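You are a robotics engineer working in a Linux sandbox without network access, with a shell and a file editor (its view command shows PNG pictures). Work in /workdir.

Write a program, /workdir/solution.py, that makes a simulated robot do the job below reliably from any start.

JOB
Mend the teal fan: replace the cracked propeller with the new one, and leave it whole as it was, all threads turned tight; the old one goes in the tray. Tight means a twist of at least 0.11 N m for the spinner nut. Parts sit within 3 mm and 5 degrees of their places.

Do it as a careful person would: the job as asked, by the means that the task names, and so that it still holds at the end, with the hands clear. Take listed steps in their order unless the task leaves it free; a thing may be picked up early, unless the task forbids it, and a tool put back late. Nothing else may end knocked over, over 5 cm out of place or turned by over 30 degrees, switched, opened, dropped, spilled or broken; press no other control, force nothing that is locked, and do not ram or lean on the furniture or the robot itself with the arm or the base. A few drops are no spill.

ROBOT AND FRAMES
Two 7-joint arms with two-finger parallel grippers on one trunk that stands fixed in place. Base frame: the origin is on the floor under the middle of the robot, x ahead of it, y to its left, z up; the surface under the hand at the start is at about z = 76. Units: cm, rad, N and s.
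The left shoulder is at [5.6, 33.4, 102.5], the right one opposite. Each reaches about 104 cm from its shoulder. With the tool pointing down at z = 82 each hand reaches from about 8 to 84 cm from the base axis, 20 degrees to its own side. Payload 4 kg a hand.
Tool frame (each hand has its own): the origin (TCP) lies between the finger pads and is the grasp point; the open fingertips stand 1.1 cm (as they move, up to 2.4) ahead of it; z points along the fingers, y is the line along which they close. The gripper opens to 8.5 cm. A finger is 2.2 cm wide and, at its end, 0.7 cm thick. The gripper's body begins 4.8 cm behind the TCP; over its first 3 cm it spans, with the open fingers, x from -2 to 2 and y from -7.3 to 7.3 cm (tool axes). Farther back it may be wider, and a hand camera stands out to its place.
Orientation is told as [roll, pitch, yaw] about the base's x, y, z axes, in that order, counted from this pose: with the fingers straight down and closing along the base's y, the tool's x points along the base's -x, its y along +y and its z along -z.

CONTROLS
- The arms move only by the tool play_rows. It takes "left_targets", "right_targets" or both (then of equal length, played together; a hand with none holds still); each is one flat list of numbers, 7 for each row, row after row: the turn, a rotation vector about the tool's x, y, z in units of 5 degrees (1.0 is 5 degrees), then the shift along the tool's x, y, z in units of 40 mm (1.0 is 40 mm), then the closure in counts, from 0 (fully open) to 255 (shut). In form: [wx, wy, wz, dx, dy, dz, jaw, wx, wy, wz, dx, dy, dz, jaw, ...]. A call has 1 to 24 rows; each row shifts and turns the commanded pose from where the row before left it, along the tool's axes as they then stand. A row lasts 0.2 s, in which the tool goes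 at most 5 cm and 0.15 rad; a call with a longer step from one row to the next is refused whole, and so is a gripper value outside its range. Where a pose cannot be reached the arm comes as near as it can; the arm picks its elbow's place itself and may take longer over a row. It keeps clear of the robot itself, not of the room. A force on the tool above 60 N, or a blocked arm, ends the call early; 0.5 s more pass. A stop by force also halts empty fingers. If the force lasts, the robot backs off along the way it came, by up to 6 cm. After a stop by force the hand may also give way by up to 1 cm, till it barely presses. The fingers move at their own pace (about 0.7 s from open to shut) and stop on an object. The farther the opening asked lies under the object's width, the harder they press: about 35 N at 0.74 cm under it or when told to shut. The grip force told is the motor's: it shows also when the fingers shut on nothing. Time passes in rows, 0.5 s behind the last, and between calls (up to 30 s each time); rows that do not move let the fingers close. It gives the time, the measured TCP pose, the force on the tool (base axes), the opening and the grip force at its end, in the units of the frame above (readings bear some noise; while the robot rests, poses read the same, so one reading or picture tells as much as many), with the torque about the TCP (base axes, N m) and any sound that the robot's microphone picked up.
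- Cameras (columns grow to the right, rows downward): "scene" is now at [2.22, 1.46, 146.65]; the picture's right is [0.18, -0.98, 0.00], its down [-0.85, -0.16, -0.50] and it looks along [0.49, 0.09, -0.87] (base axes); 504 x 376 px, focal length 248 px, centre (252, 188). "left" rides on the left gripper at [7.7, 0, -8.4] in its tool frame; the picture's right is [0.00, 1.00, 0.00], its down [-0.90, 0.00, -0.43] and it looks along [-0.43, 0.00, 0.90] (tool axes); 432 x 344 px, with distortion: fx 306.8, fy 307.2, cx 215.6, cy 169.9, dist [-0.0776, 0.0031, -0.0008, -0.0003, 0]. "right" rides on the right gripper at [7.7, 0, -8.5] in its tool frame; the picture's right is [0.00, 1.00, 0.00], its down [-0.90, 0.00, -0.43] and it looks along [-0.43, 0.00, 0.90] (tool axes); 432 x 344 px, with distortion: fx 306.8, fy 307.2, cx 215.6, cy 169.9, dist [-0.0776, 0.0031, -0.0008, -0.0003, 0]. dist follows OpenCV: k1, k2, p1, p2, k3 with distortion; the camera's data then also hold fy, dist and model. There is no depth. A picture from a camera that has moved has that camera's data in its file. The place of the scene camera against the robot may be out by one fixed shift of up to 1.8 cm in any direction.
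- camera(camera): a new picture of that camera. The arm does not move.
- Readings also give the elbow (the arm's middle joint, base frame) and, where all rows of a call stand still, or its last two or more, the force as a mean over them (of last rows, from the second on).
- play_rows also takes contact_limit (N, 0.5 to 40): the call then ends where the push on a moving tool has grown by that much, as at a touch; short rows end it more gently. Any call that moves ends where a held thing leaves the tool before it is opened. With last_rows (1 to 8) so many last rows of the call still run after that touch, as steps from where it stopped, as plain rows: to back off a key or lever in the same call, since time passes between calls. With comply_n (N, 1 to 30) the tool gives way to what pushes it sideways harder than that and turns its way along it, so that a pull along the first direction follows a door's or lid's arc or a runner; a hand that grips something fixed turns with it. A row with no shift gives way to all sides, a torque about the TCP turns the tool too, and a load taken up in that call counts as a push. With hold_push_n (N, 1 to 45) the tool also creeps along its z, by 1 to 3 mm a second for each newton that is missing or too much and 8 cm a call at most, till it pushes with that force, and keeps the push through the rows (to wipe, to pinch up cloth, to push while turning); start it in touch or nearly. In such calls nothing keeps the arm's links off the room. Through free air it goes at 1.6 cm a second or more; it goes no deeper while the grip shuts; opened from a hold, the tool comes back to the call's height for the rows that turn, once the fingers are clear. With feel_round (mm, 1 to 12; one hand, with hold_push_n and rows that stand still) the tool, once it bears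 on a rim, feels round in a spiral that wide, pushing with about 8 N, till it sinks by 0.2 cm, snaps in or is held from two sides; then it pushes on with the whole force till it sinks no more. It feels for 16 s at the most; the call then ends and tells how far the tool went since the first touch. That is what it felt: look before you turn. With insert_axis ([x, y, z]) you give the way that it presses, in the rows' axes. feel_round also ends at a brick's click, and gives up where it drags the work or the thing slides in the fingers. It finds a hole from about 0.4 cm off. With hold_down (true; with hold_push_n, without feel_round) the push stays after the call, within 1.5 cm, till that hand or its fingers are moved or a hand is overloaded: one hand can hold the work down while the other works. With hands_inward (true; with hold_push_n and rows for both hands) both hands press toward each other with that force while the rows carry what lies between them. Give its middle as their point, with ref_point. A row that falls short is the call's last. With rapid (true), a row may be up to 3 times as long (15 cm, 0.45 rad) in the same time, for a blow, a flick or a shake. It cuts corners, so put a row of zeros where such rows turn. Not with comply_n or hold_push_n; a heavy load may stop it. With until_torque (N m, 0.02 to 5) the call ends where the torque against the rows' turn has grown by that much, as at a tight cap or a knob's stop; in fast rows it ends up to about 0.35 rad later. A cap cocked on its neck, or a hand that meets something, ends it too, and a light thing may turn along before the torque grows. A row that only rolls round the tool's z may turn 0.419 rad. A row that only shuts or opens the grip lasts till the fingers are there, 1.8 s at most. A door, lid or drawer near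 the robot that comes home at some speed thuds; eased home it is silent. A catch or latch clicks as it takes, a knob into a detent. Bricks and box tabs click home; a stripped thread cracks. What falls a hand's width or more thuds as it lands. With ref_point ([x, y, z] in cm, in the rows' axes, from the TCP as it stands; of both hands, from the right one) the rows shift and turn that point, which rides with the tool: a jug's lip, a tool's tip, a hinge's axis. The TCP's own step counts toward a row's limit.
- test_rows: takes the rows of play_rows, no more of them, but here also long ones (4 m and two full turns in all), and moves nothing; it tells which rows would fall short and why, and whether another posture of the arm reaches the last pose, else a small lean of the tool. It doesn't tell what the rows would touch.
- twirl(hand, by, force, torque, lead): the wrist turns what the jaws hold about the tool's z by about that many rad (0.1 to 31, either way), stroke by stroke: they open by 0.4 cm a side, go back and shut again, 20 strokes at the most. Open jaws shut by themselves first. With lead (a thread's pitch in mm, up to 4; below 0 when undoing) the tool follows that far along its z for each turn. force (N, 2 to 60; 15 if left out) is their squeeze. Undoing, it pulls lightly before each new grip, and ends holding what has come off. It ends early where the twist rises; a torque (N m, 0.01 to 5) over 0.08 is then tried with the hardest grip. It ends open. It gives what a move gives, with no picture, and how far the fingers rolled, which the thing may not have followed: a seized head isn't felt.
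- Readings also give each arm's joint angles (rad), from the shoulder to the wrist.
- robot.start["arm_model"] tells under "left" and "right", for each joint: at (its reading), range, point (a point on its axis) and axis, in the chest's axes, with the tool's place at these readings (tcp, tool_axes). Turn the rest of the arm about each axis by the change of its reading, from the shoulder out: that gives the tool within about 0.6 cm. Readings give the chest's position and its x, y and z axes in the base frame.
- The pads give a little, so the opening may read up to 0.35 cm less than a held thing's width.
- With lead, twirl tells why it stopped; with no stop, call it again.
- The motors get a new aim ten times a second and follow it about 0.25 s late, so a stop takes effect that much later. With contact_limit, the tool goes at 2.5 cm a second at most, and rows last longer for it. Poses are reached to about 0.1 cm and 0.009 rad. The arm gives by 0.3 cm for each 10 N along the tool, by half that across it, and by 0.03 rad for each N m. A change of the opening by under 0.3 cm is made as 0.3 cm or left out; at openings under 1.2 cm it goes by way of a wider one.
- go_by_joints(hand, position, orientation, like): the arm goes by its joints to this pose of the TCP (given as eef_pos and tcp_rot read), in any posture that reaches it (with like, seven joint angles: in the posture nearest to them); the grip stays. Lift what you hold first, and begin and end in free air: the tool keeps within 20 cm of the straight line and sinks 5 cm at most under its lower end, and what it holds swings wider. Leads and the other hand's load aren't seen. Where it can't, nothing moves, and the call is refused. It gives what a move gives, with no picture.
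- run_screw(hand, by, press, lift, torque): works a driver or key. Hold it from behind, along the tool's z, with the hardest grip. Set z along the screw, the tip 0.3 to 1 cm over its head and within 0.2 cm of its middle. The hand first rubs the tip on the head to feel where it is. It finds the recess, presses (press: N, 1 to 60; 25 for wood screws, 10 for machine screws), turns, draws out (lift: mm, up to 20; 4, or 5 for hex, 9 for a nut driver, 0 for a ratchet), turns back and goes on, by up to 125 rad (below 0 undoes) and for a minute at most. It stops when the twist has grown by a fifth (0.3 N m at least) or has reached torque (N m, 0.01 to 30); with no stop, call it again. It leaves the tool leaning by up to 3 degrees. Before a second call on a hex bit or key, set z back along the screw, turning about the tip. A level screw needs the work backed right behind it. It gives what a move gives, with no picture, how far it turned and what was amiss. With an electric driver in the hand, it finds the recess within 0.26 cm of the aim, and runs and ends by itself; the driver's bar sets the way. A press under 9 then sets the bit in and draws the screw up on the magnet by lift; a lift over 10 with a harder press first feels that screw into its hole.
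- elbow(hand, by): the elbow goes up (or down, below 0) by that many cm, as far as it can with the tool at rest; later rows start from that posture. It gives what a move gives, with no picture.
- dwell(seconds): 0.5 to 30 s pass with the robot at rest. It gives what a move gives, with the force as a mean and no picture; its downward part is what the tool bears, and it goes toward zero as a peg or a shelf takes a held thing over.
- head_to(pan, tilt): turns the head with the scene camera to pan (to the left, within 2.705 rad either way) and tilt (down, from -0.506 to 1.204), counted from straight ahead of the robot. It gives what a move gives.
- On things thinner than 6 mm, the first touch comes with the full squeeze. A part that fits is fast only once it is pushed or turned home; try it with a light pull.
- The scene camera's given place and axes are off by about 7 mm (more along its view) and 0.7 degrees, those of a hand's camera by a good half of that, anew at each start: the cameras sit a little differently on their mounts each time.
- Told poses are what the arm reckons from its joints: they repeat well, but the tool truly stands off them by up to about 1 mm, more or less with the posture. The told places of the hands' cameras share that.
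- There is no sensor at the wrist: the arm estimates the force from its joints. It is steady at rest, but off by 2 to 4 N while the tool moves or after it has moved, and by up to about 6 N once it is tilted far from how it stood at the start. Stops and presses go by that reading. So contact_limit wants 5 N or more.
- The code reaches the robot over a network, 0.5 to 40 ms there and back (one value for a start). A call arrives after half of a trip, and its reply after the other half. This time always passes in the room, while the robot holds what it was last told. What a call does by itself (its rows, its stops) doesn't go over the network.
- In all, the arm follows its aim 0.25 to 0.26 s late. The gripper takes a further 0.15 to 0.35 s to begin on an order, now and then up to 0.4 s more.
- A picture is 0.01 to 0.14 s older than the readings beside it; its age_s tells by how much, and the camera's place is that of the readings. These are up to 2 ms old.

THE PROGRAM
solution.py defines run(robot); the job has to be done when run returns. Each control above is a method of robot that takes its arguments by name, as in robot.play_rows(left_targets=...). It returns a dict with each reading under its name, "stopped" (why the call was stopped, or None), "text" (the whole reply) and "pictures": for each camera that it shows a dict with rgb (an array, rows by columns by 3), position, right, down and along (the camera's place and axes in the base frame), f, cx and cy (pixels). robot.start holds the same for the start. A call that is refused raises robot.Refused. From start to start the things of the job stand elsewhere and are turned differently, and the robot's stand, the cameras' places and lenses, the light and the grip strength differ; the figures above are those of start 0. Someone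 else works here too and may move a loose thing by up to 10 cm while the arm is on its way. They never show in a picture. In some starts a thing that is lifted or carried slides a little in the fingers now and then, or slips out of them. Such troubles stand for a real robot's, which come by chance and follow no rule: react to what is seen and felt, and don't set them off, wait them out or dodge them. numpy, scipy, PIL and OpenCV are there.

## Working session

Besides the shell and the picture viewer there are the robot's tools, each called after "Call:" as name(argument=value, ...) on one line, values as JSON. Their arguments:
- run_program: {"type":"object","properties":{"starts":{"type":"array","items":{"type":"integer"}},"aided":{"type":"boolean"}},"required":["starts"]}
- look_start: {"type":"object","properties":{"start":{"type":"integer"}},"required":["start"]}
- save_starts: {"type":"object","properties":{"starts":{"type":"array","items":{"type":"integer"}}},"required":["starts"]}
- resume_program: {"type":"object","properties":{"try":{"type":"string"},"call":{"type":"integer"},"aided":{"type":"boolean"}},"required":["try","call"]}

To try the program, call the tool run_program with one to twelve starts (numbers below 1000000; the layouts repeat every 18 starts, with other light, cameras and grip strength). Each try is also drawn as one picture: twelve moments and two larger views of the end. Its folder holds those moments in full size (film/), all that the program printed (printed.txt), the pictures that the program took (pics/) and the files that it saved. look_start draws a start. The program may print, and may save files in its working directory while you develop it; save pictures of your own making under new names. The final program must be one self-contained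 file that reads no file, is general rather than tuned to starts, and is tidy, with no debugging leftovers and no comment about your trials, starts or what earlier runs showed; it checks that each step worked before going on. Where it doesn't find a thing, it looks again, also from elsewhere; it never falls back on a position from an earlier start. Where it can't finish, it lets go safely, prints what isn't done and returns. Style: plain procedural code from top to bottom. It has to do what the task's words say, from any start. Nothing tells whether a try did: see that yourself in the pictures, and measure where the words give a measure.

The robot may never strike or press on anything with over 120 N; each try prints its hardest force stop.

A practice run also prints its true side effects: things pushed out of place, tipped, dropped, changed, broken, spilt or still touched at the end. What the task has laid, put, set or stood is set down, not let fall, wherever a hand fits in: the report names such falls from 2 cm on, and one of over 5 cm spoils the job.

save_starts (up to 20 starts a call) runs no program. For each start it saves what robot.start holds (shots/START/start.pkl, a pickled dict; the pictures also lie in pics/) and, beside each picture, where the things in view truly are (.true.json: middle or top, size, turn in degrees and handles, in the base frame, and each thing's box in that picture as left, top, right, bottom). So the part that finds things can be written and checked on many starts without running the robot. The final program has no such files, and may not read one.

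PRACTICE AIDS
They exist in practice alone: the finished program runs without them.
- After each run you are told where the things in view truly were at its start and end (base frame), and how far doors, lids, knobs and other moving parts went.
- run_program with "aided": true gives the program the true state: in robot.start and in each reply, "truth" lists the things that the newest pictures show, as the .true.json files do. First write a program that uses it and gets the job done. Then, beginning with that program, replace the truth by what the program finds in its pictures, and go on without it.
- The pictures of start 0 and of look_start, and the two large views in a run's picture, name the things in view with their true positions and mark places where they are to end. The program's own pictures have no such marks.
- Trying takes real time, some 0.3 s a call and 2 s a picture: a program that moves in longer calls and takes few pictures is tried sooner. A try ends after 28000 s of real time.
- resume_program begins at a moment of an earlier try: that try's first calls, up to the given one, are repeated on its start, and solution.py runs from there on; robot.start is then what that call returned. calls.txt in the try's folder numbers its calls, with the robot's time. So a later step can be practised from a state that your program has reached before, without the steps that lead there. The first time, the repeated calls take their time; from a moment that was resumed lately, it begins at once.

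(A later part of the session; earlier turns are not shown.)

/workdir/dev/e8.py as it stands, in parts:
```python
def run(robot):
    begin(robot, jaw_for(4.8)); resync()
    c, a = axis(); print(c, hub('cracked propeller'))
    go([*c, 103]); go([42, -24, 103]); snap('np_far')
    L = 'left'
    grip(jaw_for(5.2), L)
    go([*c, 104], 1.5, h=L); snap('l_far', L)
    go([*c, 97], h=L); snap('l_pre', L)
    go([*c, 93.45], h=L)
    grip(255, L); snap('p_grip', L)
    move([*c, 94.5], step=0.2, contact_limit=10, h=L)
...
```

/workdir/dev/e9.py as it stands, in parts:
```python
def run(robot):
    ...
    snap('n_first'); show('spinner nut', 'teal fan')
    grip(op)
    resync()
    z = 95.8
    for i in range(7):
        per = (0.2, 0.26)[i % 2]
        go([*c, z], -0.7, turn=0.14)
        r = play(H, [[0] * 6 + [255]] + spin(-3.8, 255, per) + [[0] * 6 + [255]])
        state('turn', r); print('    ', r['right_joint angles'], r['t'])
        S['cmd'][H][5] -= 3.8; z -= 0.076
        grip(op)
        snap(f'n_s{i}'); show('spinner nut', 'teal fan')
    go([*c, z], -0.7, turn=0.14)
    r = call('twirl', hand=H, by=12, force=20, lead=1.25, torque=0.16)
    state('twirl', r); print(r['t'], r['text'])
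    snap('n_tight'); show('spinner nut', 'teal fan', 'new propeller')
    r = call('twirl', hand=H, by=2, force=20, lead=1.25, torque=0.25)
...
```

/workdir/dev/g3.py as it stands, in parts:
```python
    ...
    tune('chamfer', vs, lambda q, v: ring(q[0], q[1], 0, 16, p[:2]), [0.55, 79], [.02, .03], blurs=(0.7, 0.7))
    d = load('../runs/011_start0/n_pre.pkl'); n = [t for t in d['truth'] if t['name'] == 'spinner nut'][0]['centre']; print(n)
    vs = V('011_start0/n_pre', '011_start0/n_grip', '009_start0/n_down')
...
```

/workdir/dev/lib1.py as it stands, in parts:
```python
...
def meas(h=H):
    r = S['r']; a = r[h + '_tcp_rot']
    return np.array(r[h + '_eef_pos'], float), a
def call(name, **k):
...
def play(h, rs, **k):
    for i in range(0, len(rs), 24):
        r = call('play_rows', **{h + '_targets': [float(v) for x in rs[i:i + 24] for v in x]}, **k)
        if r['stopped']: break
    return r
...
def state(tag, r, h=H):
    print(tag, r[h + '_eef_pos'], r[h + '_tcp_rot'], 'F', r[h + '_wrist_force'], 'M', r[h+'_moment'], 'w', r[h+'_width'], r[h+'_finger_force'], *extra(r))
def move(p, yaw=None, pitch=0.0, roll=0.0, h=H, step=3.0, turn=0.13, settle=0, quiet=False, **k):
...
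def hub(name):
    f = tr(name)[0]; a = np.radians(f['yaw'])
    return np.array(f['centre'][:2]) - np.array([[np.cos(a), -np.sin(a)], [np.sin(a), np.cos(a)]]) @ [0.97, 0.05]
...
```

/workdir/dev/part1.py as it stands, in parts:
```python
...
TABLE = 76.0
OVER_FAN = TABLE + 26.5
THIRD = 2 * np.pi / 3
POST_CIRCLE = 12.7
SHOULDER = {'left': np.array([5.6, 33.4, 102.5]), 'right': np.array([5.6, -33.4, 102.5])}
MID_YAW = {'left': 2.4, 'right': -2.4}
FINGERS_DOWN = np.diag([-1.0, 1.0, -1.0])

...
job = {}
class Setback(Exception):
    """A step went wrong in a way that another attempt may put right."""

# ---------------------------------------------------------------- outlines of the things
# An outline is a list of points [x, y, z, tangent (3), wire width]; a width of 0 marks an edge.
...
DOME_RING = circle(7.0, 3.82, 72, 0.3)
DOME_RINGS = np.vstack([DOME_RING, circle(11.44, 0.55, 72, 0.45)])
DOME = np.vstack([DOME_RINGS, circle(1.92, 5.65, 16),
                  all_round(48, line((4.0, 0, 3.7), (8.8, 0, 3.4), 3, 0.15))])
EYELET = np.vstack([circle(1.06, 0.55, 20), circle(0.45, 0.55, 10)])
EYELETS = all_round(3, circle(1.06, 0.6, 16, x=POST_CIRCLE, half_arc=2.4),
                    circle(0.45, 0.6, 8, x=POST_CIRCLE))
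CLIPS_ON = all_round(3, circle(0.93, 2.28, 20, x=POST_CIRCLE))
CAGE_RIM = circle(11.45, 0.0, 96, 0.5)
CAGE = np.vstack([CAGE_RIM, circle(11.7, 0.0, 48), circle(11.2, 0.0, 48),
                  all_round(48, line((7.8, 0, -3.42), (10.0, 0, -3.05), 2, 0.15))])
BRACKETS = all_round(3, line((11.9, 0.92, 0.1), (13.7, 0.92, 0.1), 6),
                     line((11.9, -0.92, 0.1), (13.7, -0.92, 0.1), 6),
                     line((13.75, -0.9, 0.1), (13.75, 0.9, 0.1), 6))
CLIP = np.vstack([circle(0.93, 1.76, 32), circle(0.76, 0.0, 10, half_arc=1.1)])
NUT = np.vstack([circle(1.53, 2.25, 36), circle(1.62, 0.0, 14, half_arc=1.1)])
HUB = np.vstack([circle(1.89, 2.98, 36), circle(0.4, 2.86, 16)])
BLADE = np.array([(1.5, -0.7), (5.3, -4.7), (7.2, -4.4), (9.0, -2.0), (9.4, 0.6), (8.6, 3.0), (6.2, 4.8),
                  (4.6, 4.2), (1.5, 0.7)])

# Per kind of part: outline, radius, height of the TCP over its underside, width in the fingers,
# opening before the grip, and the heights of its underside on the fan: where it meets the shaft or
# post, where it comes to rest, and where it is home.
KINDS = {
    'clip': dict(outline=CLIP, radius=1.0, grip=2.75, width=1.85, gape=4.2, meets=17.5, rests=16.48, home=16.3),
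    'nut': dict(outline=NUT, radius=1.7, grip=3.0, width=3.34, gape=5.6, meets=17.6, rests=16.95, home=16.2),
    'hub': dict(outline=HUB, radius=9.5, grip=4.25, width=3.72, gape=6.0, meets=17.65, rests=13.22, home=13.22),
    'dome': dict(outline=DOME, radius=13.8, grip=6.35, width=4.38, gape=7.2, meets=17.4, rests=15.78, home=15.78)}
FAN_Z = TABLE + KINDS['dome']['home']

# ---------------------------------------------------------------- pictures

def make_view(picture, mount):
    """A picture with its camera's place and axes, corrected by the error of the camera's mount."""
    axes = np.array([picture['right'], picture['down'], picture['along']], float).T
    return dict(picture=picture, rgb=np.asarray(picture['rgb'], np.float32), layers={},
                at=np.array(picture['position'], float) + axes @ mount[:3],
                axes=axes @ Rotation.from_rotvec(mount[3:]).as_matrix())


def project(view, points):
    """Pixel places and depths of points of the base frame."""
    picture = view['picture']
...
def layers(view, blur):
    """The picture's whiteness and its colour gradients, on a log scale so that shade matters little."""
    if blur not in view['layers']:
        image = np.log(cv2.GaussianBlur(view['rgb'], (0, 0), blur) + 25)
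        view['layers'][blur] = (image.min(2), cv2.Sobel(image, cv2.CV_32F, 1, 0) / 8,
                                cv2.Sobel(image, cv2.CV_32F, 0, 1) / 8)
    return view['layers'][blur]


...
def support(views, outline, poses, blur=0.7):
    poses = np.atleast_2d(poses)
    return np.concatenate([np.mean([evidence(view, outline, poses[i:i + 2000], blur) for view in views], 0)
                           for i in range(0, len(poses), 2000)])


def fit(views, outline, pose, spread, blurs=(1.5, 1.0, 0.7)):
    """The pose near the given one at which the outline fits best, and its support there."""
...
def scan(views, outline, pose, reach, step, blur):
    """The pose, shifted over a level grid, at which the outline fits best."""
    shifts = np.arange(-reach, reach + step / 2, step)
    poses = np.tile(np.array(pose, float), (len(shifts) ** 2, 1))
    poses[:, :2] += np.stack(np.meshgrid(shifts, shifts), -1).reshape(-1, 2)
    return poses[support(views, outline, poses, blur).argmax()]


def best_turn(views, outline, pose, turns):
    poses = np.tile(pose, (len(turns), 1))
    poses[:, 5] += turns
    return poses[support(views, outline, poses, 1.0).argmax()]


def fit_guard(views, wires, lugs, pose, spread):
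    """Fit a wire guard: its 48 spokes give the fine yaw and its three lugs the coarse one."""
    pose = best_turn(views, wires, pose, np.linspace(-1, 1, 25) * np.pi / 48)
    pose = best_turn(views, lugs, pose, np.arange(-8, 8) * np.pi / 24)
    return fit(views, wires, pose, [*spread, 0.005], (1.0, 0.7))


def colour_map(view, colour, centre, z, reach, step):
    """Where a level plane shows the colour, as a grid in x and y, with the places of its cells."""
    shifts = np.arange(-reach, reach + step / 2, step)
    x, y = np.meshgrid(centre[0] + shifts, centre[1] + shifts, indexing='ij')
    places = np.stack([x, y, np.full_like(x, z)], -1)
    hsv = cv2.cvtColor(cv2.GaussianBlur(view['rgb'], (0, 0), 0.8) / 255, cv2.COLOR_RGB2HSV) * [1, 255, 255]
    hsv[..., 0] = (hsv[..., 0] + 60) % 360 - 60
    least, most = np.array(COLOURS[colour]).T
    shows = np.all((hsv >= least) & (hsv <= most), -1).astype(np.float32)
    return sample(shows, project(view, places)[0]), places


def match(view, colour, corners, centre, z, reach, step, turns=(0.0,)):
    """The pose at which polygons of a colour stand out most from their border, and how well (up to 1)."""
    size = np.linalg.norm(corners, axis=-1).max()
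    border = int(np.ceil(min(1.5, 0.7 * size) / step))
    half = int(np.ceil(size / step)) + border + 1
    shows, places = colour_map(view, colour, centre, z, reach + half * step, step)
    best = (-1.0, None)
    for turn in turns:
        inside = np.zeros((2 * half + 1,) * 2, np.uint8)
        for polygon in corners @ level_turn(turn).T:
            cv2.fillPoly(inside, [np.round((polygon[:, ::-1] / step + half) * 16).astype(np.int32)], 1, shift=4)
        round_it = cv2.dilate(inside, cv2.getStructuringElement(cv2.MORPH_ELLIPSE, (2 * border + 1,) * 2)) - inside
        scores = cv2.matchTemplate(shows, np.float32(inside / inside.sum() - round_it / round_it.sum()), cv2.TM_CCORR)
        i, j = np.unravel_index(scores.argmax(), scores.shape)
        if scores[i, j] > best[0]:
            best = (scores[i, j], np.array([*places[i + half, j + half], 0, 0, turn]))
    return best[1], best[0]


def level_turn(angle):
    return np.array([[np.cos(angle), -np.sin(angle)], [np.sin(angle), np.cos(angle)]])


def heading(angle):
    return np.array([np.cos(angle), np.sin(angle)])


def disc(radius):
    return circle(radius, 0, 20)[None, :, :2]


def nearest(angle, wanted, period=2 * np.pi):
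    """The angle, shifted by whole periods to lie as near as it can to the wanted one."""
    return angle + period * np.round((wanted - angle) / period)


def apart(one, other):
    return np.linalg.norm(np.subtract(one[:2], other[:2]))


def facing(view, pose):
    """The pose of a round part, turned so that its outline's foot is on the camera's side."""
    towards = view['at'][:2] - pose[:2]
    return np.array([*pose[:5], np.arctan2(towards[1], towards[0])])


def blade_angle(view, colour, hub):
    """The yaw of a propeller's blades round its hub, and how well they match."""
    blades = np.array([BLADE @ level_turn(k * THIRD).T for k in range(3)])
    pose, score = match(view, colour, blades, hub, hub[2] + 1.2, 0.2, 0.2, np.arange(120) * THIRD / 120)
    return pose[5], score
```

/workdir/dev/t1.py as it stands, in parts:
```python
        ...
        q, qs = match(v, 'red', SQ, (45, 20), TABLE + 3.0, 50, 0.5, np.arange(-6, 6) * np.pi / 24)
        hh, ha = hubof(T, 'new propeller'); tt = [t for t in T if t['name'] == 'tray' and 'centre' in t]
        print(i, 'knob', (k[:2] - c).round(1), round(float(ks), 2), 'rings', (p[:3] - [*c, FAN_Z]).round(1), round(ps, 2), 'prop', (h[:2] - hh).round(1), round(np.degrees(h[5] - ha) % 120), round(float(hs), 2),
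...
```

```bash
cd /workdir/dev && python3 - <<'EOF'
s = open('part1.py').read()
s = s.replace('''def make_view(picture, mount):
    """A picture with its camera's place and axes, corrected by the error of the camera's mount."""
    axes = np.array([picture['right'], picture['down'], picture['along']], float).T
    return dict(picture=picture, rgb=np.asarray(picture['rgb'], np.float32), layers={},
                at=np.array(picture['position'], float) + axes @ mount[:3],
                axes=axes @ Rotation.from_rotvec(mount[3:]).as_matrix())
''', '''def make_view(picture, mount):
    """A picture with its camera's place and axes, corrected by the error of the camera's mount."""
    axes = np.array([picture['right'], picture['down'], picture['along']], float).T
    return dict(picture=picture, layers={}, at=np.array(picture['position'], float) + axes @ mount[:3],
                axes=axes @ Rotation.from_rotvec(mount[3:]).as_matrix())


def blurred(view, blur):
    return cv2.GaussianBlur(np.asarray(view['picture']['rgb'], np.float32), (0, 0), blur)
''')
s = s.replace("np.log(cv2.GaussianBlur(view['rgb'], (0, 0), blur) + 25)", "np.log(blurred(view, blur) + 25)")
s = s.replace("cv2.GaussianBlur(view['rgb'], (0, 0), 0.8) / 255", "blurred(view, 0.8) / 255")
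s = s.replace("def match(view, colour, corners, centre, z, reach, step, turns=(0.0,)):", "def match(view, colour, corners, centre, z, reach, step, turns=(0.0,), not_at=()):")
s = s.replace('''    best = (-1.0, None)
    for turn in turns:''', '''    for place in not_at:
        shows[np.linalg.norm(places[..., :2] - place[:2], axis=-1) < size + 0.8] = 0
    best = (-2.0, None)
    for turn in turns:''')
s = s.replace('''BLADE = np.array([(1.5, -0.7), (5.3, -4.7), (7.2, -4.4), (9.0, -2.0), (9.4, 0.6), (8.6, 3.0), (6.2, 4.8),
                  (4.6, 4.2), (1.5, 0.7)])
''', '''BLADE = np.array([(1.5, -0.7), (5.3, -4.7), (7.2, -4.4), (9.0, -2.0), (9.4, 0.6), (8.6, 3.0), (6.2, 4.8),
                  (4.6, 4.2), (1.5, 0.7)])
BLADES = np.array([BLADE @ level_turn(k * THIRD).T for k in range(3)])
TRAY = 11.2 * np.array([[(1, 1), (-1, 1), (-1, -1), (1, -1)]])
''')
i = s.index('def level_turn'); j = s.index('def facing')
geo = s[i:j]; s = s[:i] + s[j:]
s = s.replace('# ---------------------------------------------------------------- outlines of the things', '# ---------------------------------------------------------------- geometry\n\n' + geo + '# ---------------------------------------------------------------- outlines of the things')
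s = s.replace('''    blades = np.array([BLADE @ level_turn(k * THIRD).T for k in range(3)])
    pose, score = match(view, colour, blades, hub''', '''    pose, score = match(view, colour, BLADES, hub''')
open('part1.py', 'w').write(s)
EOF
cat > part2.py <<'EOF'


def spot(view, part, reach):
    """The pose of a part that stands upright near its last known place, or None if it isn't seen."""
    kind, guess = part['kind'], part['pose']
    others = [other['pose'] for other in job['parts']
              if other is not part and other['kind'] == kind and other['on'] == 'table']
    if reach > 1:
        shape, height, step, turns = {
            'clip': (disc(0.95), 1.6, 0.15, [0]), 'nut': (disc(1.65), 1.7, 0.2, [0]),
            'hub': (BLADES, 1.2, 0.4, np.arange(12) * THIRD / 12), 'dome': (disc(3.0), 4.2, 0.3, [0])}[kind]
        rough, score = match(view, part['colour'], shape, guess, guess[2] + height, reach, step, turns, others)
        if score < 0.3:
            return None
        guess = np.array([*rough[:2], guess[2], 0, 0, guess[5]])
    if kind == 'dome':
        pose = scan([view], DOME_RING, guess, 1.2, 0.15, 1.5)
        pose, score = fit_guard([view], DOME, EYELETS, pose, [0.08, 0.08, 0, 0, 0])
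    else:
        outline = KINDS[kind]['outline']
        pose = scan([view], outline, facing(view, guess), 1.2 if kind == 'hub' else 0.6, 0.06, 1.0)
        pose, score = fit([view], outline, pose, [0.04, 0.04, 0, 0, 0, 0], (1.0, 0.7))
        pose[5] = blade_angle(view, part['colour'], pose) if kind == 'hub' else guess[5]
    return pose if score > KINDS[kind]['plain'] else None


def mount_error(pictures, fan):
    """Work out how a hand camera sits on its mount, from pictures of the dome's ring from several sides.

    Gives the error, the fan's pose, and by how far the pictures still disagree."""
    mount, ring = np.zeros(6), DOME_RING[:, :3].mean(0)
    for spread, blurs in ((0.5, (2.5, 1.5, 0.7)), (0.1, (1.0, 0.7))):
        seen = []
        for picture in pictures:
            view = make_view(picture, mount)
            pose = fit([view], DOME_RING, fan, [spread, spread, spread, 0, 0, 0], blurs)[0]
            seen.append((pose[:3] + ring - view['at']) @ view['axes'])

        def misses(guess):
            views = [make_view(picture, guess[:6]) for picture in pictures]
            off = [view['at'] + view['axes'] @ place - ring - [*guess[6:], FAN_Z] for view, place in zip(views, seen)]
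            return np.r_[np.ravel(off), guess[:3] * 0.08, guess[3:6] * 4.0]

        result = least_squares(misses, np.r_[mount, fan[:2]])
        mount, fan = result.x[:6], np.r_[result.x[6:], fan[2:]]
    return mount, fan, np.abs(result.fun[:-6]).max()


# ---------------------------------------------------------------- the arms

def order(control, **arguments):
    reply = getattr(job['robot'], control)(**arguments)
    if 'right_eef_pos' in reply:
        job['reading'] = reply
    return reply


def look(camera):
    return make_view(order('camera', camera=camera)['pictures'][camera], job['mount'][camera])


def tool_axes(pose):
    return Rotation.from_euler('xyz', pose[3:]).as_matrix() @ FINGERS_DOWN


def measured(hand):
    """The tool's pose as read, its yaw counted on from the turn of the last joint."""
    reading = job['reading']
    pose = np.r_[reading[hand + '_eef_pos'], reading[hand + '_tcp_rot']]
    wound = reading[hand + '_joint angles'][6] - 2.45
    pose[5] = nearest(pose[5], wound if hand == 'right' else -wound)
    return pose


def upright(place, z, yaw):
    return np.array([place[0], place[1], z, 0, 0, yaw])


def raised(pose, by):
    return pose + [0, 0, by, 0, 0, 0]


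def ceiling(hand, place):
    """The greatest height at which the hand, pointing down, reaches a place."""
    return SHOULDER[hand][2] - 31 + np.sqrt(max(73.0 ** 2 - apart(place, SHOULDER[hand]) ** 2, 0))


def check_hold(hand):
    part = job['held'][hand]
    if part and job['reading'][hand + '_width'] < KINDS[part['kind']]['width'] - 0.7:
        part['pose'] = upright(measured(hand), TABLE, part['pose'][5])
        part['on'], job['held'][hand] = 'lost', None
        raise Setback(f"the {part['name']} has slipped out of the fingers")


def move(hand, goal, step=3.5, **stops):
    """Go straight to a pose.  Gives the reply, which tells if one of the given stops ended the move."""
    start, goal = job['aim'][hand], np.array(goal, float)
    way = goal - start
    length = np.linalg.norm(way[:3])
    count = int(max(1, np.ceil(length / step), np.ceil(np.linalg.norm(way[3:]) / 0.13)))
    poses = [start + way * i / count for i in range(count + 1)] + [goal, goal]
    rows = []
    for here, there in zip(poses, poses[1:]):
        back = tool_axes(here).T
        turn = Rotation.from_matrix(back @ tool_axes(there)).as_rotvec()
        rows.append([*np.degrees(turn) / 5, *back @ (there - here)[:3] / 4, job['jaw'][hand]])
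    for i in range(0, len(rows), 24):
        reply = order('play_rows', **{hand + '_targets': np.ravel(rows[i:i + 24]).tolist()}, **stops)
        if reply['stopped']:
            break
    here = measured(hand)
    touched = bool(stops) and 'as much as was asked' in str(reply['stopped'])
    if touched:
        job['aim'][hand] = start + way * ((here - start)[:3] @ way[:3]) / length ** 2
    elif reply['stopped']:
        job['aim'][hand] = here
        order('dwell', seconds=1.0)
    elif stops or np.linalg.norm((here - goal)[:3]) > 1.0:
        job['aim'][hand] = goal
    else:
        trust = np.repeat([min(0.35 + length / 25, 1.0), 0.35], 3)
        job['aim'][hand] = goal + trust * (here - goal)
    check_hold(hand)
    if reply['stopped'] and not touched:
        raise Setback(f"the {hand} hand was stopped: {reply['stopped']}")
    if not touched and np.linalg.norm((here - goal)[:3]) > 1.0:
        raise Setback(f'the {hand} hand fell short of {np.round(goal[:3])}')
    return reply


def travel(hand, goal):
    """Go to a pose by rising, crossing at a safe height and sinking."""
    start, fan = job['aim'][hand], job['fan']
    if apart(start, goal) > 1.0 or abs(goal[5] - start[5]) > 0.2:
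        passes = min(apart(start + (goal - start) * share, fan) for share in np.linspace(0, 1, 21))
        level = OVER_FAN if passes < 30 else TABLE + 13
        if start[2] < level - 0.5:
            move(hand, raised(start, min(level, ceiling(hand, start)) - start[2]))
        over = raised(goal, max(min(level, ceiling(hand, goal)) - goal[2], 0))
        move(hand, over)
        if over[2] - goal[2] < 0.1:
            return
    move(hand, goal)


def hover(hand, place, z, yaw):
    """Go over a place, as near to the height as the arm reaches, and look."""
    travel(hand, upright(place, min(z, ceiling(hand, place)), yaw))
    return look(hand)


def set_jaw(hand, opening):
    job['jaw'][hand] = float(np.clip(255 * (1 - opening / 8.55), 0, 255))
    return order('play_rows', **{hand + '_targets': [0, 0, 0, 0, 0, 0, job['jaw'][hand]]})[hand + '_width']


def twirl(hand, by, torque):
    """Turn the nut along its thread; gives how far the fingers rolled and why they stopped."""
    reply = order('twirl', hand=hand, by=by, force=20, torque=torque, lead=float(np.copysign(THREAD, by)))
    job['aim'][hand] = measured(hand)
    holds = reply[hand + '_finger_force'] > 8
    job['jaw'][hand] = 255.0 if holds else 255 * (1 - reply[hand + '_width'] / 8.55)
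    return float(reply.get('fingers rolled', 0)), str(reply['stopped'] or '')


def stand_aside(hand):
    side = 1 if hand == 'left' else -1
    y = side * max(45, side * job['fan'][1] + 42)
    travel(hand, upright((36, y), OVER_FAN + 6, side * np.pi / 2))


def clear_yaw(hand, place, wanted, period):
    """Of the yaws a whole number of periods from the wanted one, the nearest that keeps the hand off the fan."""
    best = (np.inf, wanted)
    for yaw in wanted + period * np.arange(-24, 25):
        if abs(yaw - MID_YAW[hand]) < 2.1:
            corners = place[:2] + np.array([(-11, 3), (-11, -3), (0, 8), (0, -8), (5, 0)]) @ level_turn(yaw).T
            room = min(apart(corner, job['fan']) for corner in corners) - 15
            best = min(best, (abs(yaw - wanted) + 3 * max(-room, 0), yaw))
    return best[1]


# ---------------------------------------------------------------- finding things

def glance(pan):
    order('head_to', pan=float(pan), tilt=1.0)
    order('dwell', seconds=0.5)
    return look('scene')


def glances():
    """Pictures from the head: first as it stands, then turned to several sides."""
    yield look('scene')
    for pan in (0.0, -0.6, 0.6):
        yield glance(pan)


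def sight_fan():
    """The rough pose of the closed fan: a teal knob in the middle of two wire rings."""
    for view in glances():
        refuted = []
        for _ in range(6):
            knob = match(view, 'teal', disc(2.7), (45, 0), FAN_Z + 4.6, 50, 0.4, not_at=refuted)[0]
            pose, score = fit([view], DOME_RINGS, upright(knob, FAN_Z, 0), [0.4, 0.4, 0.8, 0, 0, 0])
            if score > 0.28:
                return upright(knob, FAN_Z, 0)
            refuted.append(knob)
    raise Setback("the fan isn't to be seen")


def sight(name, colour, shape, z, period):
    """The rough pose of a large coloured thing, from the head."""
    for view in glances():
        pose, score = match(view, colour, shape, (45, 0), z, 85, 0.5, np.arange(12) * period / 12)
        if score > 0.4:
            return pose
    raise Setback(f"the {name} isn't to be seen")


def calibrate(hand):
    """Look at the closed fan from several sides, for the camera's mount and the fan's pose."""
    side = np.sign(MID_YAW[hand])
    for _ in range(3):
        view = hover(hand, job['fan'], OVER_FAN + 7.5, side * 0.5)
        rough = scan([view], DOME_RING, job['fan'], 14, 0.25, 2.0)
        pose, score = fit([view], DOME_RING, rough, [0.2, 0.2, 0.4, 0, 0, 0])
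        if score < 0.4:
            raise Setback("the dome isn't where it was seen from afar")
        moved, job['fan'] = apart(pose, job['fan']), upright(pose, FAN_Z, job['fan'][5])
        if moved < 5:
            break
    fan = job['fan']
    pictures = [view['picture']]
    for shift, rise, yaw in (((0, 0), 0.5, 1.5), ((0, 0), 7.5, 2.5), ((0, 0), 0.5, 3.5), ((0, 0), 7.5, 4.3),
                             ((2, 6 * side), 5.5, 3.1)):
        pictures.append(hover(hand, fan[:2] + shift, OVER_FAN + rise, side * yaw)['picture'])
    mount, fan, disagreement = mount_error(pictures, fan)
    if disagreement > 0.15:
        raise Setback(f"the {hand} camera's pictures of the fan disagree")
    job['mount'][hand] = mount
    views = [make_view(picture, mount) for picture in pictures]
    job['fan'] = fit_guard(views, DOME, np.vstack([EYELETS, CLIPS_ON]), fan, [0.03, 0.03, 0, 0, 0])[0]


def measure_fan(hand):
    """Measure the fan's pose anew from two sides, following it if it has been moved."""
    closed = job['dome']['on'] == 'fan'
    ring, wires, lugs = (DOME_RING, DOME, np.vstack([EYELETS, CLIPS_ON])) if closed else (CAGE_RIM, CAGE, BRACKETS)
    yaws = sorted(MID_YAW[hand] + np.array([-1.2, 1.2]), key=lambda yaw: abs(yaw - job['aim'][hand][5]))
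    for _ in range(3):
        views = [hover(hand, job['fan'], OVER_FAN + 4, yaw) for yaw in yaws]
        pose = scan(views, ring, job['fan'], 1.0, 0.1, 1.0)
        if support(views, ring, pose)[0] < 0.3:
            pose = scan(views, ring, job['fan'], 14, 0.25, 2.0)
            pose = scan(views, ring, pose, 0.5, 0.1, 1.0)
        pose, score = fit_guard(views, wires, lugs, pose, [0.06, 0.06, 0, 0, 0])
        if score < 0.25:
            break
        moved, job['fan'] = apart(pose, job['fan']), pose
        if moved < 2:
            return views
    raise Setback("the fan isn't where it was")


def place_on_fan(part, height='home'):
    """The pose that a part has on the fan."""
    fan = job['fan']
    place = fan[:2] + part['circle'] * heading(fan[5] + part['turn'])
    return upright(place, TABLE + KINDS[part['kind']][height], fan[5] + part['turn'])


def survey_table():
    """Map the bare wood on the right of the fan, where parts can be set down."""
    fan, wood = job['fan'], 0
    for shift in (24, 50):
        view = hover('right', (42, fan[1] - shift), OVER_FAN + 8, -np.pi / 2)
        shows, places = colour_map(view, 'wood', (40, fan[1] - 45), TABLE, 50, 0.5)
        wood = np.maximum(wood, shows)
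    bare = cv2.medianBlur(np.uint8(wood > 0.5), 7)
    job['room'] = 0.5 * cv2.distanceTransform(np.pad(bare, 1), cv2.DIST_L2, 5)[1:-1, 1:-1]
    job['places'] = places[..., :2]


def free_place(part):
    """A place on the table with room for the part and the fingers, handy to the fan."""
    places, radius = job['places'], KINDS[part['kind']]['radius']

    def distance(pose):
        return np.linalg.norm(places - pose[:2], axis=-1)

    room = np.minimum(job['room'], distance(job['fan']) - (17 if radius > 5 else 23))
    for other in job['parts']:
        taken = other['pose'] if other['on'] == 'table' else other.get('parking')
        if other is not part and taken is not None:
            room = np.minimum(room, distance(taken) - KINDS[other['kind']]['radius'])
    reach = distance(SHOULDER['right'])
    merit = np.minimum(room - radius, 3 if radius > 5 else 6) - 0.04 * distance(job['fan'])
    merit[(reach < 32) | (reach > 61)] = -np.inf
    best = np.unravel_index(merit.argmax(), merit.shape)
    if room[best] < (0.8 * radius if radius > 5 else 4):
        raise Setback(f"there is no room on the table for the {part['name']}")
    return places[best]


def find(hand, part):
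    """Find a loose part: where it was last seen, else from higher up and from the sides."""
    last = part['pose']
    for shift in ((0, 0), (0, 14), (0, -14), (12, 0), (-10, 0)):
        place = last[:2] + shift
        if ceiling(hand, place) > OVER_FAN:
            view = hover(hand, place, OVER_FAN, MID_YAW[hand])
            pose = spot(view, part, 16 + np.abs(shift).max())
            if pose is not None:
                part['pose'], part['on'] = pose, 'table'
                return
    if part['kind'] == 'hub':
        rough = sight(part['name'], part['colour'], BLADES, TABLE + 1.2, THIRD)
        part['pose'] = upright(rough, TABLE, rough[5])
    raise Setback(f"the {part['name']} isn't where it was")


def find_tray():
    for _ in range(3):
        view = hover('left', job['tray'][:2] - (0, 7), OVER_FAN + 4, np.pi / 2)
        pose, score = match(view, 'red', TRAY, job['tray'], TABLE + 3.4, 14, 0.25, np.arange(30) * np.pi / 60)
        if score < 0.55:
            pose = sight('tray', 'red', TRAY, TABLE + 3, np.pi / 2)
        moved, job['tray'] = apart(pose, job['tray']), pose
        if score >= 0.55 and moved < 4:
            return
    raise Setback("the tray isn't where it was")


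# ---------------------------------------------------------------- handling parts

def held_pose(hand):
    """The pose of the held part, going by the hand."""
    part, tool = job['held'][hand], measured(hand)
    turn = tool_axes(tool) @ part['turn_in_hand']
    yaw, pitch, roll = Rotation.from_matrix(turn).as_euler('zyx')
    return np.array([*(tool[:3] + tool_axes(tool) @ part['place_in_hand']), roll, pitch, yaw])


def note_hold(hand, part, pose):
    """Note that the hand holds the part, and how, given the part's present pose."""
    tool = measured(hand)
    part['place_in_hand'] = tool_axes(tool).T @ (pose - tool)[:3]
    part['turn_in_hand'] = tool_axes(tool).T @ Rotation.from_euler('zyx', pose[:2:-1]).as_matrix()
    part['on'], job['held'][hand] = 'hand', part


def tool_for(hand, pose, yaw):
    """The tool's pose, near the given yaw, that brings the held part upright to a pose."""
    part = job['held'][hand]
    axes = Rotation.from_euler('z', pose[5]).as_matrix() @ part['turn_in_hand'].T
    angles = Rotation.from_matrix(axes @ FINGERS_DOWN).as_euler('xyz')
    period = {'dome': 2 * np.pi, 'hub': THIRD}.get(part['kind'])
    turn = nearest(angles[2], yaw, period) - angles[2] if period else yaw - angles[2]
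    axes = Rotation.from_euler('z', turn).as_matrix() @ axes
    return np.r_[pose[:3] - axes @ part['place_in_hand'], angles + [0, 0, turn]]


def look_in_hand(hand):
    """See how the held part lies in the fingers; gives the picture and how far the part has slid."""
    part, view, expected = job['held'][hand], look(hand), held_pose(hand)
    if part['kind'] == 'dome':
        pose = fit([view], DOME_RING, expected, [0.2, 0.2, 0.3, 0.02, 0.02, 0], (2.5, 1.5, 1.0))[0]
        pose = best_turn([view], DOME, pose, np.linspace(-1, 1, 25) * np.pi / 48)
        pose, score = fit([view], DOME, pose, [0.04, 0.04, 0.04, 0.005, 0.005, 0.005], (1.0, 0.7))
        slid = max(np.linalg.norm((pose - expected)[:3]), POST_CIRCLE * abs(pose[5] - expected[5]))
    else:
        outline = KINDS[part['kind']]['outline']
        pose = scan([view], outline, facing(view, expected), 0.8, 0.05, 1.0)
        pose, score = fit([view], outline, pose, [0.03, 0.03, 0, 0, 0, 0], (1.0, 0.7))
        pose[5], slid = expected[5], apart(pose, expected)
    if score < 0.8 * KINDS[part['kind']]['plain']:
        return view, np.inf
    note_hold(hand, part, pose)
    return view, slid


def reach_for(hand, part, yaw):
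    """Bring the open fingers down round a part, watching that it stays where it is."""
    kind = KINDS[part['kind']]
    set_jaw(hand, kind['gape'])
    for _ in range(4):
        pose = part['pose']
        rise = 4.5 if kind['radius'] < 5 or part['on'] == 'fan' else 10
        view = hover(hand, pose, pose[2] + kind['grip'] + rise, yaw)
        seen = spot(view, part, 1 if part['on'] == 'fan' else 8)
        if seen is None:
            return False
        part['pose'] = seen
        if apart(seen, pose) < 0.8:
            break
    grasp = upright(part['pose'], part['pose'][2] + kind['grip'], yaw)
    move(hand, raised(grasp, 4.0))
    if move(hand, grasp, 0.45, contact_limit=9)['stopped']:
        raise Setback(f"the fingers met something on their way down to the {part['name']}")
    return True


def grip(hand, part):
    kind = KINDS[part['kind']]
    width = set_jaw(hand, 0)
    if abs(width - kind['width']) > 0.3:
        set_jaw(hand, kind['gape'])
        raise Setback(f"the fingers didn't close on the {part['name']}")
    note_hold(hand, part, part['pose'])
    look_in_hand(hand)


def pick_up(hand, part):
    """Take a part from the table."""
    for _ in range(3):
        if part['on'] == 'lost':
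            find(hand, part)
        wanted = nearest(part['pose'][5] + np.pi, -np.pi) if part['kind'] == 'dome' else part['yaw']
        yaw = clear_yaw(hand, part['pose'], wanted, THIRD if part['kind'] == 'dome' else np.pi / 8)
        if reach_for(hand, part, yaw):
            grip(hand, part)
            move(hand, raised(job['aim'][hand], 3), 1.0)
            return
        part['on'] = 'lost'
    raise Setback(f"the {part['name']} couldn't be made out")


def let_go(hand, on):
    part = job['held'][hand]
    part['pose'], part['on'], job['held'][hand] = held_pose(hand) * [1, 1, 1, 0, 0, 1], on, None
    set_jaw(hand, KINDS[part['kind']]['gape'])
    move(hand, raised(job['aim'][hand], 5), 1.5)
    job['aim'][hand] = measured(hand)


def set_down(hand, place, z, on):
    """Lower the held part till it stands on a level surface, let go, and check that it stands there."""
    part = job['held'][hand]
    yaw = clear_yaw(hand, place, part['yaw'], np.pi / 8)
    turn = yaw - measured(hand)[5]
    goal = tool_for(hand, upright(place, z, held_pose(hand)[5] + turn), yaw)
    travel(hand, raised(goal, 4.5))
    move(hand, raised(goal, 1.5), 0.5, contact_limit=8)
    move(hand, raised(goal, -1.0), 0.15, contact_limit=6)
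    if held_pose(hand)[2] > z + 1.2:
        raise Setback(f"the {part['name']} met something before it stood")
    let_go(hand, on)
    part['pose'][2] = z
    pose = spot(look(hand), part, 1)
    if pose is None:
        part['on'] = 'lost'
    else:
        part['pose'] = pose


def park(hand):
    part = job['held'][hand]
    part['parking'] = free_place(part)
    set_down(hand, part['parking'], TABLE, 'table')


def reach_on_fan(hand, part):
    """Bring the open fingers round a part that sits on the fan, measuring the fan again if it isn't there."""
    for _ in range(2):
        part['pose'] = np.r_[place_on_fan(part)[:2], part['pose'][2], place_on_fan(part)[3:]]
        if reach_for(hand, part, part['yaw']):
            return
        measure_fan(hand)
    raise Setback(f"the {part['name']} couldn't be made out on the fan")


def lift_off(hand, part):
    """Draw the held part straight up off its post or shaft."""
    kind = KINDS[part['kind']]
    rise = TABLE + kind['meets'] + 1.0 - held_pose(hand)[2]
    reply = move(hand, raised(job['aim'][hand], rise), 0.15 if part['kind'] == 'clip' else 0.4, contact_limit=25)
    if reply['stopped']:
        move(hand, raised(job['aim'][hand], part['pose'][2] - held_pose(hand)[2]), 0.2, contact_limit=8)
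        let_go(hand, 'fan')
        raise Setback(f"the {part['name']} doesn't come off")


def lower_onto(hand, part, goal):
    """Thread the held part onto its post or shaft, feeling for the hole if it rests on the tip."""
    kind = KINDS[part['kind']]
    above = kind['meets'] - kind['rests'] + 0.6
    for twist in (0, 0, 0.008, -0.008):
        tool = tool_for(hand, goal + [0, 0, 0, 0, 0, twist], part['yaw'])
        move(hand, raised(tool, above), 1.0)
        move(hand, raised(tool, -0.5), 0.15 if above < 3 else 0.25, contact_limit=6)
        if held_pose(hand)[2] > goal[2] + 0.3:
            order('play_rows', **{hand + '_targets': [0, 0, 0, 0, 0, 0, 255] * 2}, hold_push_n=8, feel_round=4)
            job['aim'][hand] = measured(hand)
            check_hold(hand)
        if held_pose(hand)[2] < goal[2] + 0.3:
            return
        move(hand, raised(job['aim'][hand], goal[2] + above + 0.5 - held_pose(hand)[2]), 0.4)
        if look_in_hand(hand)[1] > 0.2:
            break
    raise Setback(f"the {part['name']} doesn't go on")


def bring_over_fan(hand, part):
    """Fetch a part and hold it over its place on the fan; gives a picture from there."""
    pick_up(hand, part)
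    over = raised(place_on_fan(part, 'meets'), 2.0)
    travel(hand, tool_for(hand, over, part['yaw']))
    view, slid = look_in_hand(hand)
    if slid > (0.35 if part['kind'] == 'dome' else 0.12):
        raise Setback(f"the {part['name']} has slid in the fingers")
    return view


def check_on_fan(part, views):
    """Check that a part sits at its proper height on the fan."""
    home = place_on_fan(part)
    if part['kind'] == 'dome':
        pose, score = fit(views, DOME_RING, home, [0.1, 0.1, 0.3, 0.02, 0.02, 0])
        error = abs(pose[2] - home[2]) + POST_CIRCLE * np.hypot(*pose[3:5])
    else:
        pose, score = fit(views, KINDS[part['kind']]['outline'][:32], home, [0.1, 0.1, 0.3, 0, 0, 0])
        error = np.linalg.norm((pose - home)[:3])
    part['pose'] = np.r_[pose[:3], home[3:]]
    if score < 0.8 * KINDS[part['kind']]['plain'] or error > 0.45:
        raise Setback(f"the {part['name']} doesn't sit right")


# ---------------------------------------------------------------- the steps of the job

def get_bearings():
    for hand in ('left', 'right'):
        move(hand, raised(job['aim'][hand], max(OVER_FAN + 6 - job['aim'][hand][2], 0)))
    job['fan'] = sight_fan()
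    job['tray'] = sight('tray', 'red', TRAY, TABLE + 3, np.pi / 2)
    rough = sight('new propeller', 'blue', BLADES, TABLE + 1.2, THIRD)
    job['new']['pose'] = upright(rough, TABLE, rough[5])
    stand_aside('right')
    calibrate('left')
    stand_aside('left')
    calibrate('right')
    find('right', job['new'])
    survey_table()
    for part in job['parts']:
        if part['on'] == 'fan':
            part['pose'] = place_on_fan(part)
    for clip in job['clips']:
        clip['yaw'] = nearest(job['fan'][5] + clip['turn'], -2.2, np.pi)
    job['dome']['yaw'] = job['fan'][5] - np.pi
    job['dome']['parking'] = free_place(job['dome'])


def take_off(part):
    """Pull a clip or the dome off the fan and set it on the table."""
    if part['on'] == 'fan':
        reach_on_fan('right', part)
        grip('right', part)
        lift_off('right', part)
        park('right')
    if part['on'] == 'lost':
        find('right', part)


def unscrew(nut):
    if nut['on'] == 'fan':
        measure_fan('right')
        reach_on_fan('right', nut)
        for _ in range(4):
            why = twirl('right', -14, 0.5)[1]
            nut['pose'] = upright(nut['pose'], job['aim']['right'][2] - KINDS['nut']['grip'], 0)
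            if 'come off' in why:
                break
        else:
            raise Setback("the spinner nut doesn't come off its thread")
        note_hold('right', nut, nut['pose'])
        lift_off('right', nut)
        park('right')
    if nut['on'] == 'lost':
        find('right', nut)


def scrap(old):
    """Take the cracked propeller off the shaft and lay it in the tray."""
    stand_aside('right')
    find_tray()
    if old['on'] == 'fan':
        measure_fan('left')
        reach_on_fan('left', old)
        job['new']['turn'] = old['pose'][5] - job['fan'][5]
        grip('left', old)
        lift_off('left', old)
    elif old['on'] != 'tray':
        pick_up('left', old)
    if old['on'] == 'hand':
        set_down('left', job['tray'], TABLE + 0.4, 'tray')
    find_tray()
    if old['on'] != 'tray' or apart(old['pose'], job['tray']) > 2.5:
        old['on'] = 'lost'
        raise Setback("the cracked propeller doesn't lie in the tray")
    stand_aside('left')


def put_on(part):
    """Set the new propeller or the dome on the fan."""
    if part['on'] != 'fan':
        measure_fan('right')
        bring_over_fan('right', part)
        lower_onto('right', part, place_on_fan(part, 'rests'))
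        let_go('right', 'fan')
    check_on_fan(part, measure_fan('right'))


def screw_on(nut):
    if nut['on'] != 'fan':
        bring_over_fan('right', nut)
        lower_onto('right', nut, place_on_fan(nut, 'rests'))
        nut['pose'], nut['on'], job['held']['right'] = place_on_fan(nut, 'rests'), 'fan', None
    else:
        reach_on_fan('right', nut)
    firm = 0
    for _ in range(8):
        rolled, why = twirl('right', 14, TIGHT)
        firm = firm + 1 if 'torque' in why and rolled < 0.5 else 0
        if firm:
            break
    set_jaw('right', KINDS['nut']['gape'])
    move('right', raised(job['aim']['right'], 5), 1.5)
    job['aim']['right'] = measured('right')
    check_on_fan(nut, measure_fan('right'))
    if not firm:
        raise Setback("the spinner nut doesn't get tight")


def click_on(clip):
    if clip['on'] != 'fan':
        view = bring_over_fan('right', clip)
        post = place_on_fan(clip, 'rests')
        eyelet = scan([view], EYELET, upright(post, FAN_Z, 0), 0.6, 0.05, 1.0)
        eyelet, score = fit([view], EYELET, eyelet, [0.03, 0.03, 0, 0, 0, 0], (1.0, 0.7))
        if score < 0.3:
            raise Setback("the post isn't where it was")
        post[:2] = (post[:2] + eyelet[:2]) / 2
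        lower_onto('right', clip, post)
    else:
        reach_on_fan('right', clip)
        grip('right', clip)
    clicked = False
    for push in (21, 25, 29):
        reply = move('right', raised(job['aim']['right'], -0.2 - 0.04 * push), 0.06, contact_limit=push)
        clicked = 'snap' in reply['text'] or 'click' in reply['text']
        if clicked:
            break
    let_go('right', 'fan')
    if not clicked:
        raise Setback(f"the {clip['name']} doesn't click home")


def inspect():
    views = measure_fan('right')
    for part in (job['dome'], *job['clips']):
        check_on_fan(part, views)


def recover():
    """After a setback: draw the hands straight up, and set down what they hold."""
    for hand in ('right', 'left'):
        job['aim'][hand] = measured(hand)
        if job['aim'][hand][2] < OVER_FAN - 1:
            move(hand, raised(job['aim'][hand], min(6, OVER_FAN - job['aim'][hand][2])), 0.6)
            job['aim'][hand] = measured(hand)
        if job['held'][hand] and hand == 'left':
            set_down(hand, job['tray'], TABLE + 0.4, 'tray')
        elif job['held'][hand]:
            park(hand)


def persist(step, *parts):
    """Do a step, with new attempts after setbacks.  Tells whether it got done."""
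    for attempt in range(7):
        try:
            if attempt:
                recover()
            step(*parts)
            return True
        except (Setback, job['robot'].Refused) as trouble:
            print(f'Setback: {trouble}')
    return False


def withdraw():
    for hand in ('right', 'left'):
        stand_aside(hand)


def run(robot):
    def part(name, kind, colour, on='fan', circle=0.0, turn=0.0, yaw=MID_YAW['right']):
        return dict(name=name, kind=kind, colour=colour, on=on, circle=circle, turn=turn, yaw=yaw, pose=None)

    clips = [part(f'{which} clip', 'clip', 'grey', circle=POST_CIRCLE, turn=turn)
             for which, turn in (('far', 0.0), ('right', -THIRD), ('left', THIRD))]
    dome, nut = part('dome', 'dome', 'teal'), part('spinner nut', 'nut', 'pale')
    old = part('cracked propeller', 'hub', 'yellow', yaw=MID_YAW['left'])
    new = part('new propeller', 'hub', 'blue', on='lost')
    job.update(robot=robot, reading=robot.start, parts=[*clips, dome, nut, old, new], clips=clips, dome=dome,
               new=new, fan=upright((45, 0), FAN_Z, 0), held={'left': None, 'right': None},
               jaw={'left': 0.0, 'right': 0.0}, mount={name: np.zeros(6) for name in ('scene', 'left', 'right')})
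    job['aim'] = {hand: measured(hand) for hand in ('left', 'right')}

    steps = [('find the fan, the new propeller and the tray', get_bearings)]
    steps += [(f"pull off the {clip['name']}", take_off, clip) for clip in clips]
    steps += [('lift off the dome', take_off, dome), ('unscrew the spinner nut', unscrew, nut),
              ('lay the cracked propeller in the tray', scrap, old), ('fit the new propeller', put_on, new),
              ('tighten the spinner nut', screw_on, nut), ('put the dome back', put_on, dome)]
    steps += [(f"click on the {clip['name']}", click_on, clip) for clip in clips]
    steps += [('check the closed fan', inspect)]
    while steps and persist(*steps[0][1:]):
        steps.pop(0)
    if steps:
        persist(recover)
    persist(withdraw)
    print('Not done: ' + '; '.join(step[0] for step in steps) if steps else 'The fan is mended.')
EOF
python3 - <<'EOF'
s = open('/workdir/dev/part1.py').read()
s = s.replace('''    """The yaw of a propeller's blades round its hub, and how well they match."""
    pose, score = match(view, colour, BLADES, hub, hub[2] + 1.2, 0.2, 0.2, np.arange(120) * THIRD / 120)
    return pose[5], score
''', '''    """The yaw of a propeller's blades round its hub."""
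    return match(view, colour, BLADES, hub, hub[2] + 1.2, 0.2, 0.2, np.arange(120) * THIRD / 120)[0][5]
''')
s = s.replace("POST_CIRCLE = 12.7\n", "POST_CIRCLE = 12.7\nTHREAD = 1.25  # mm a turn\nTIGHT = 0.19  # N m\n")
s = s.replace("outline=CLIP, ", "outline=CLIP, plain=0.4, ").replace("outline=NUT, ", "outline=NUT, plain=0.4, ").replace("outline=HUB, ", "outline=HUB, plain=0.4, ").replace("outline=DOME, ", "outline=DOME, plain=0.35, ")
open('/workdir/dev/part1.py', 'w').write(s)
EOF
cat part1.py part2.py > main.py && python3 -c "import main; print('ok')"
```

```text
ok
```

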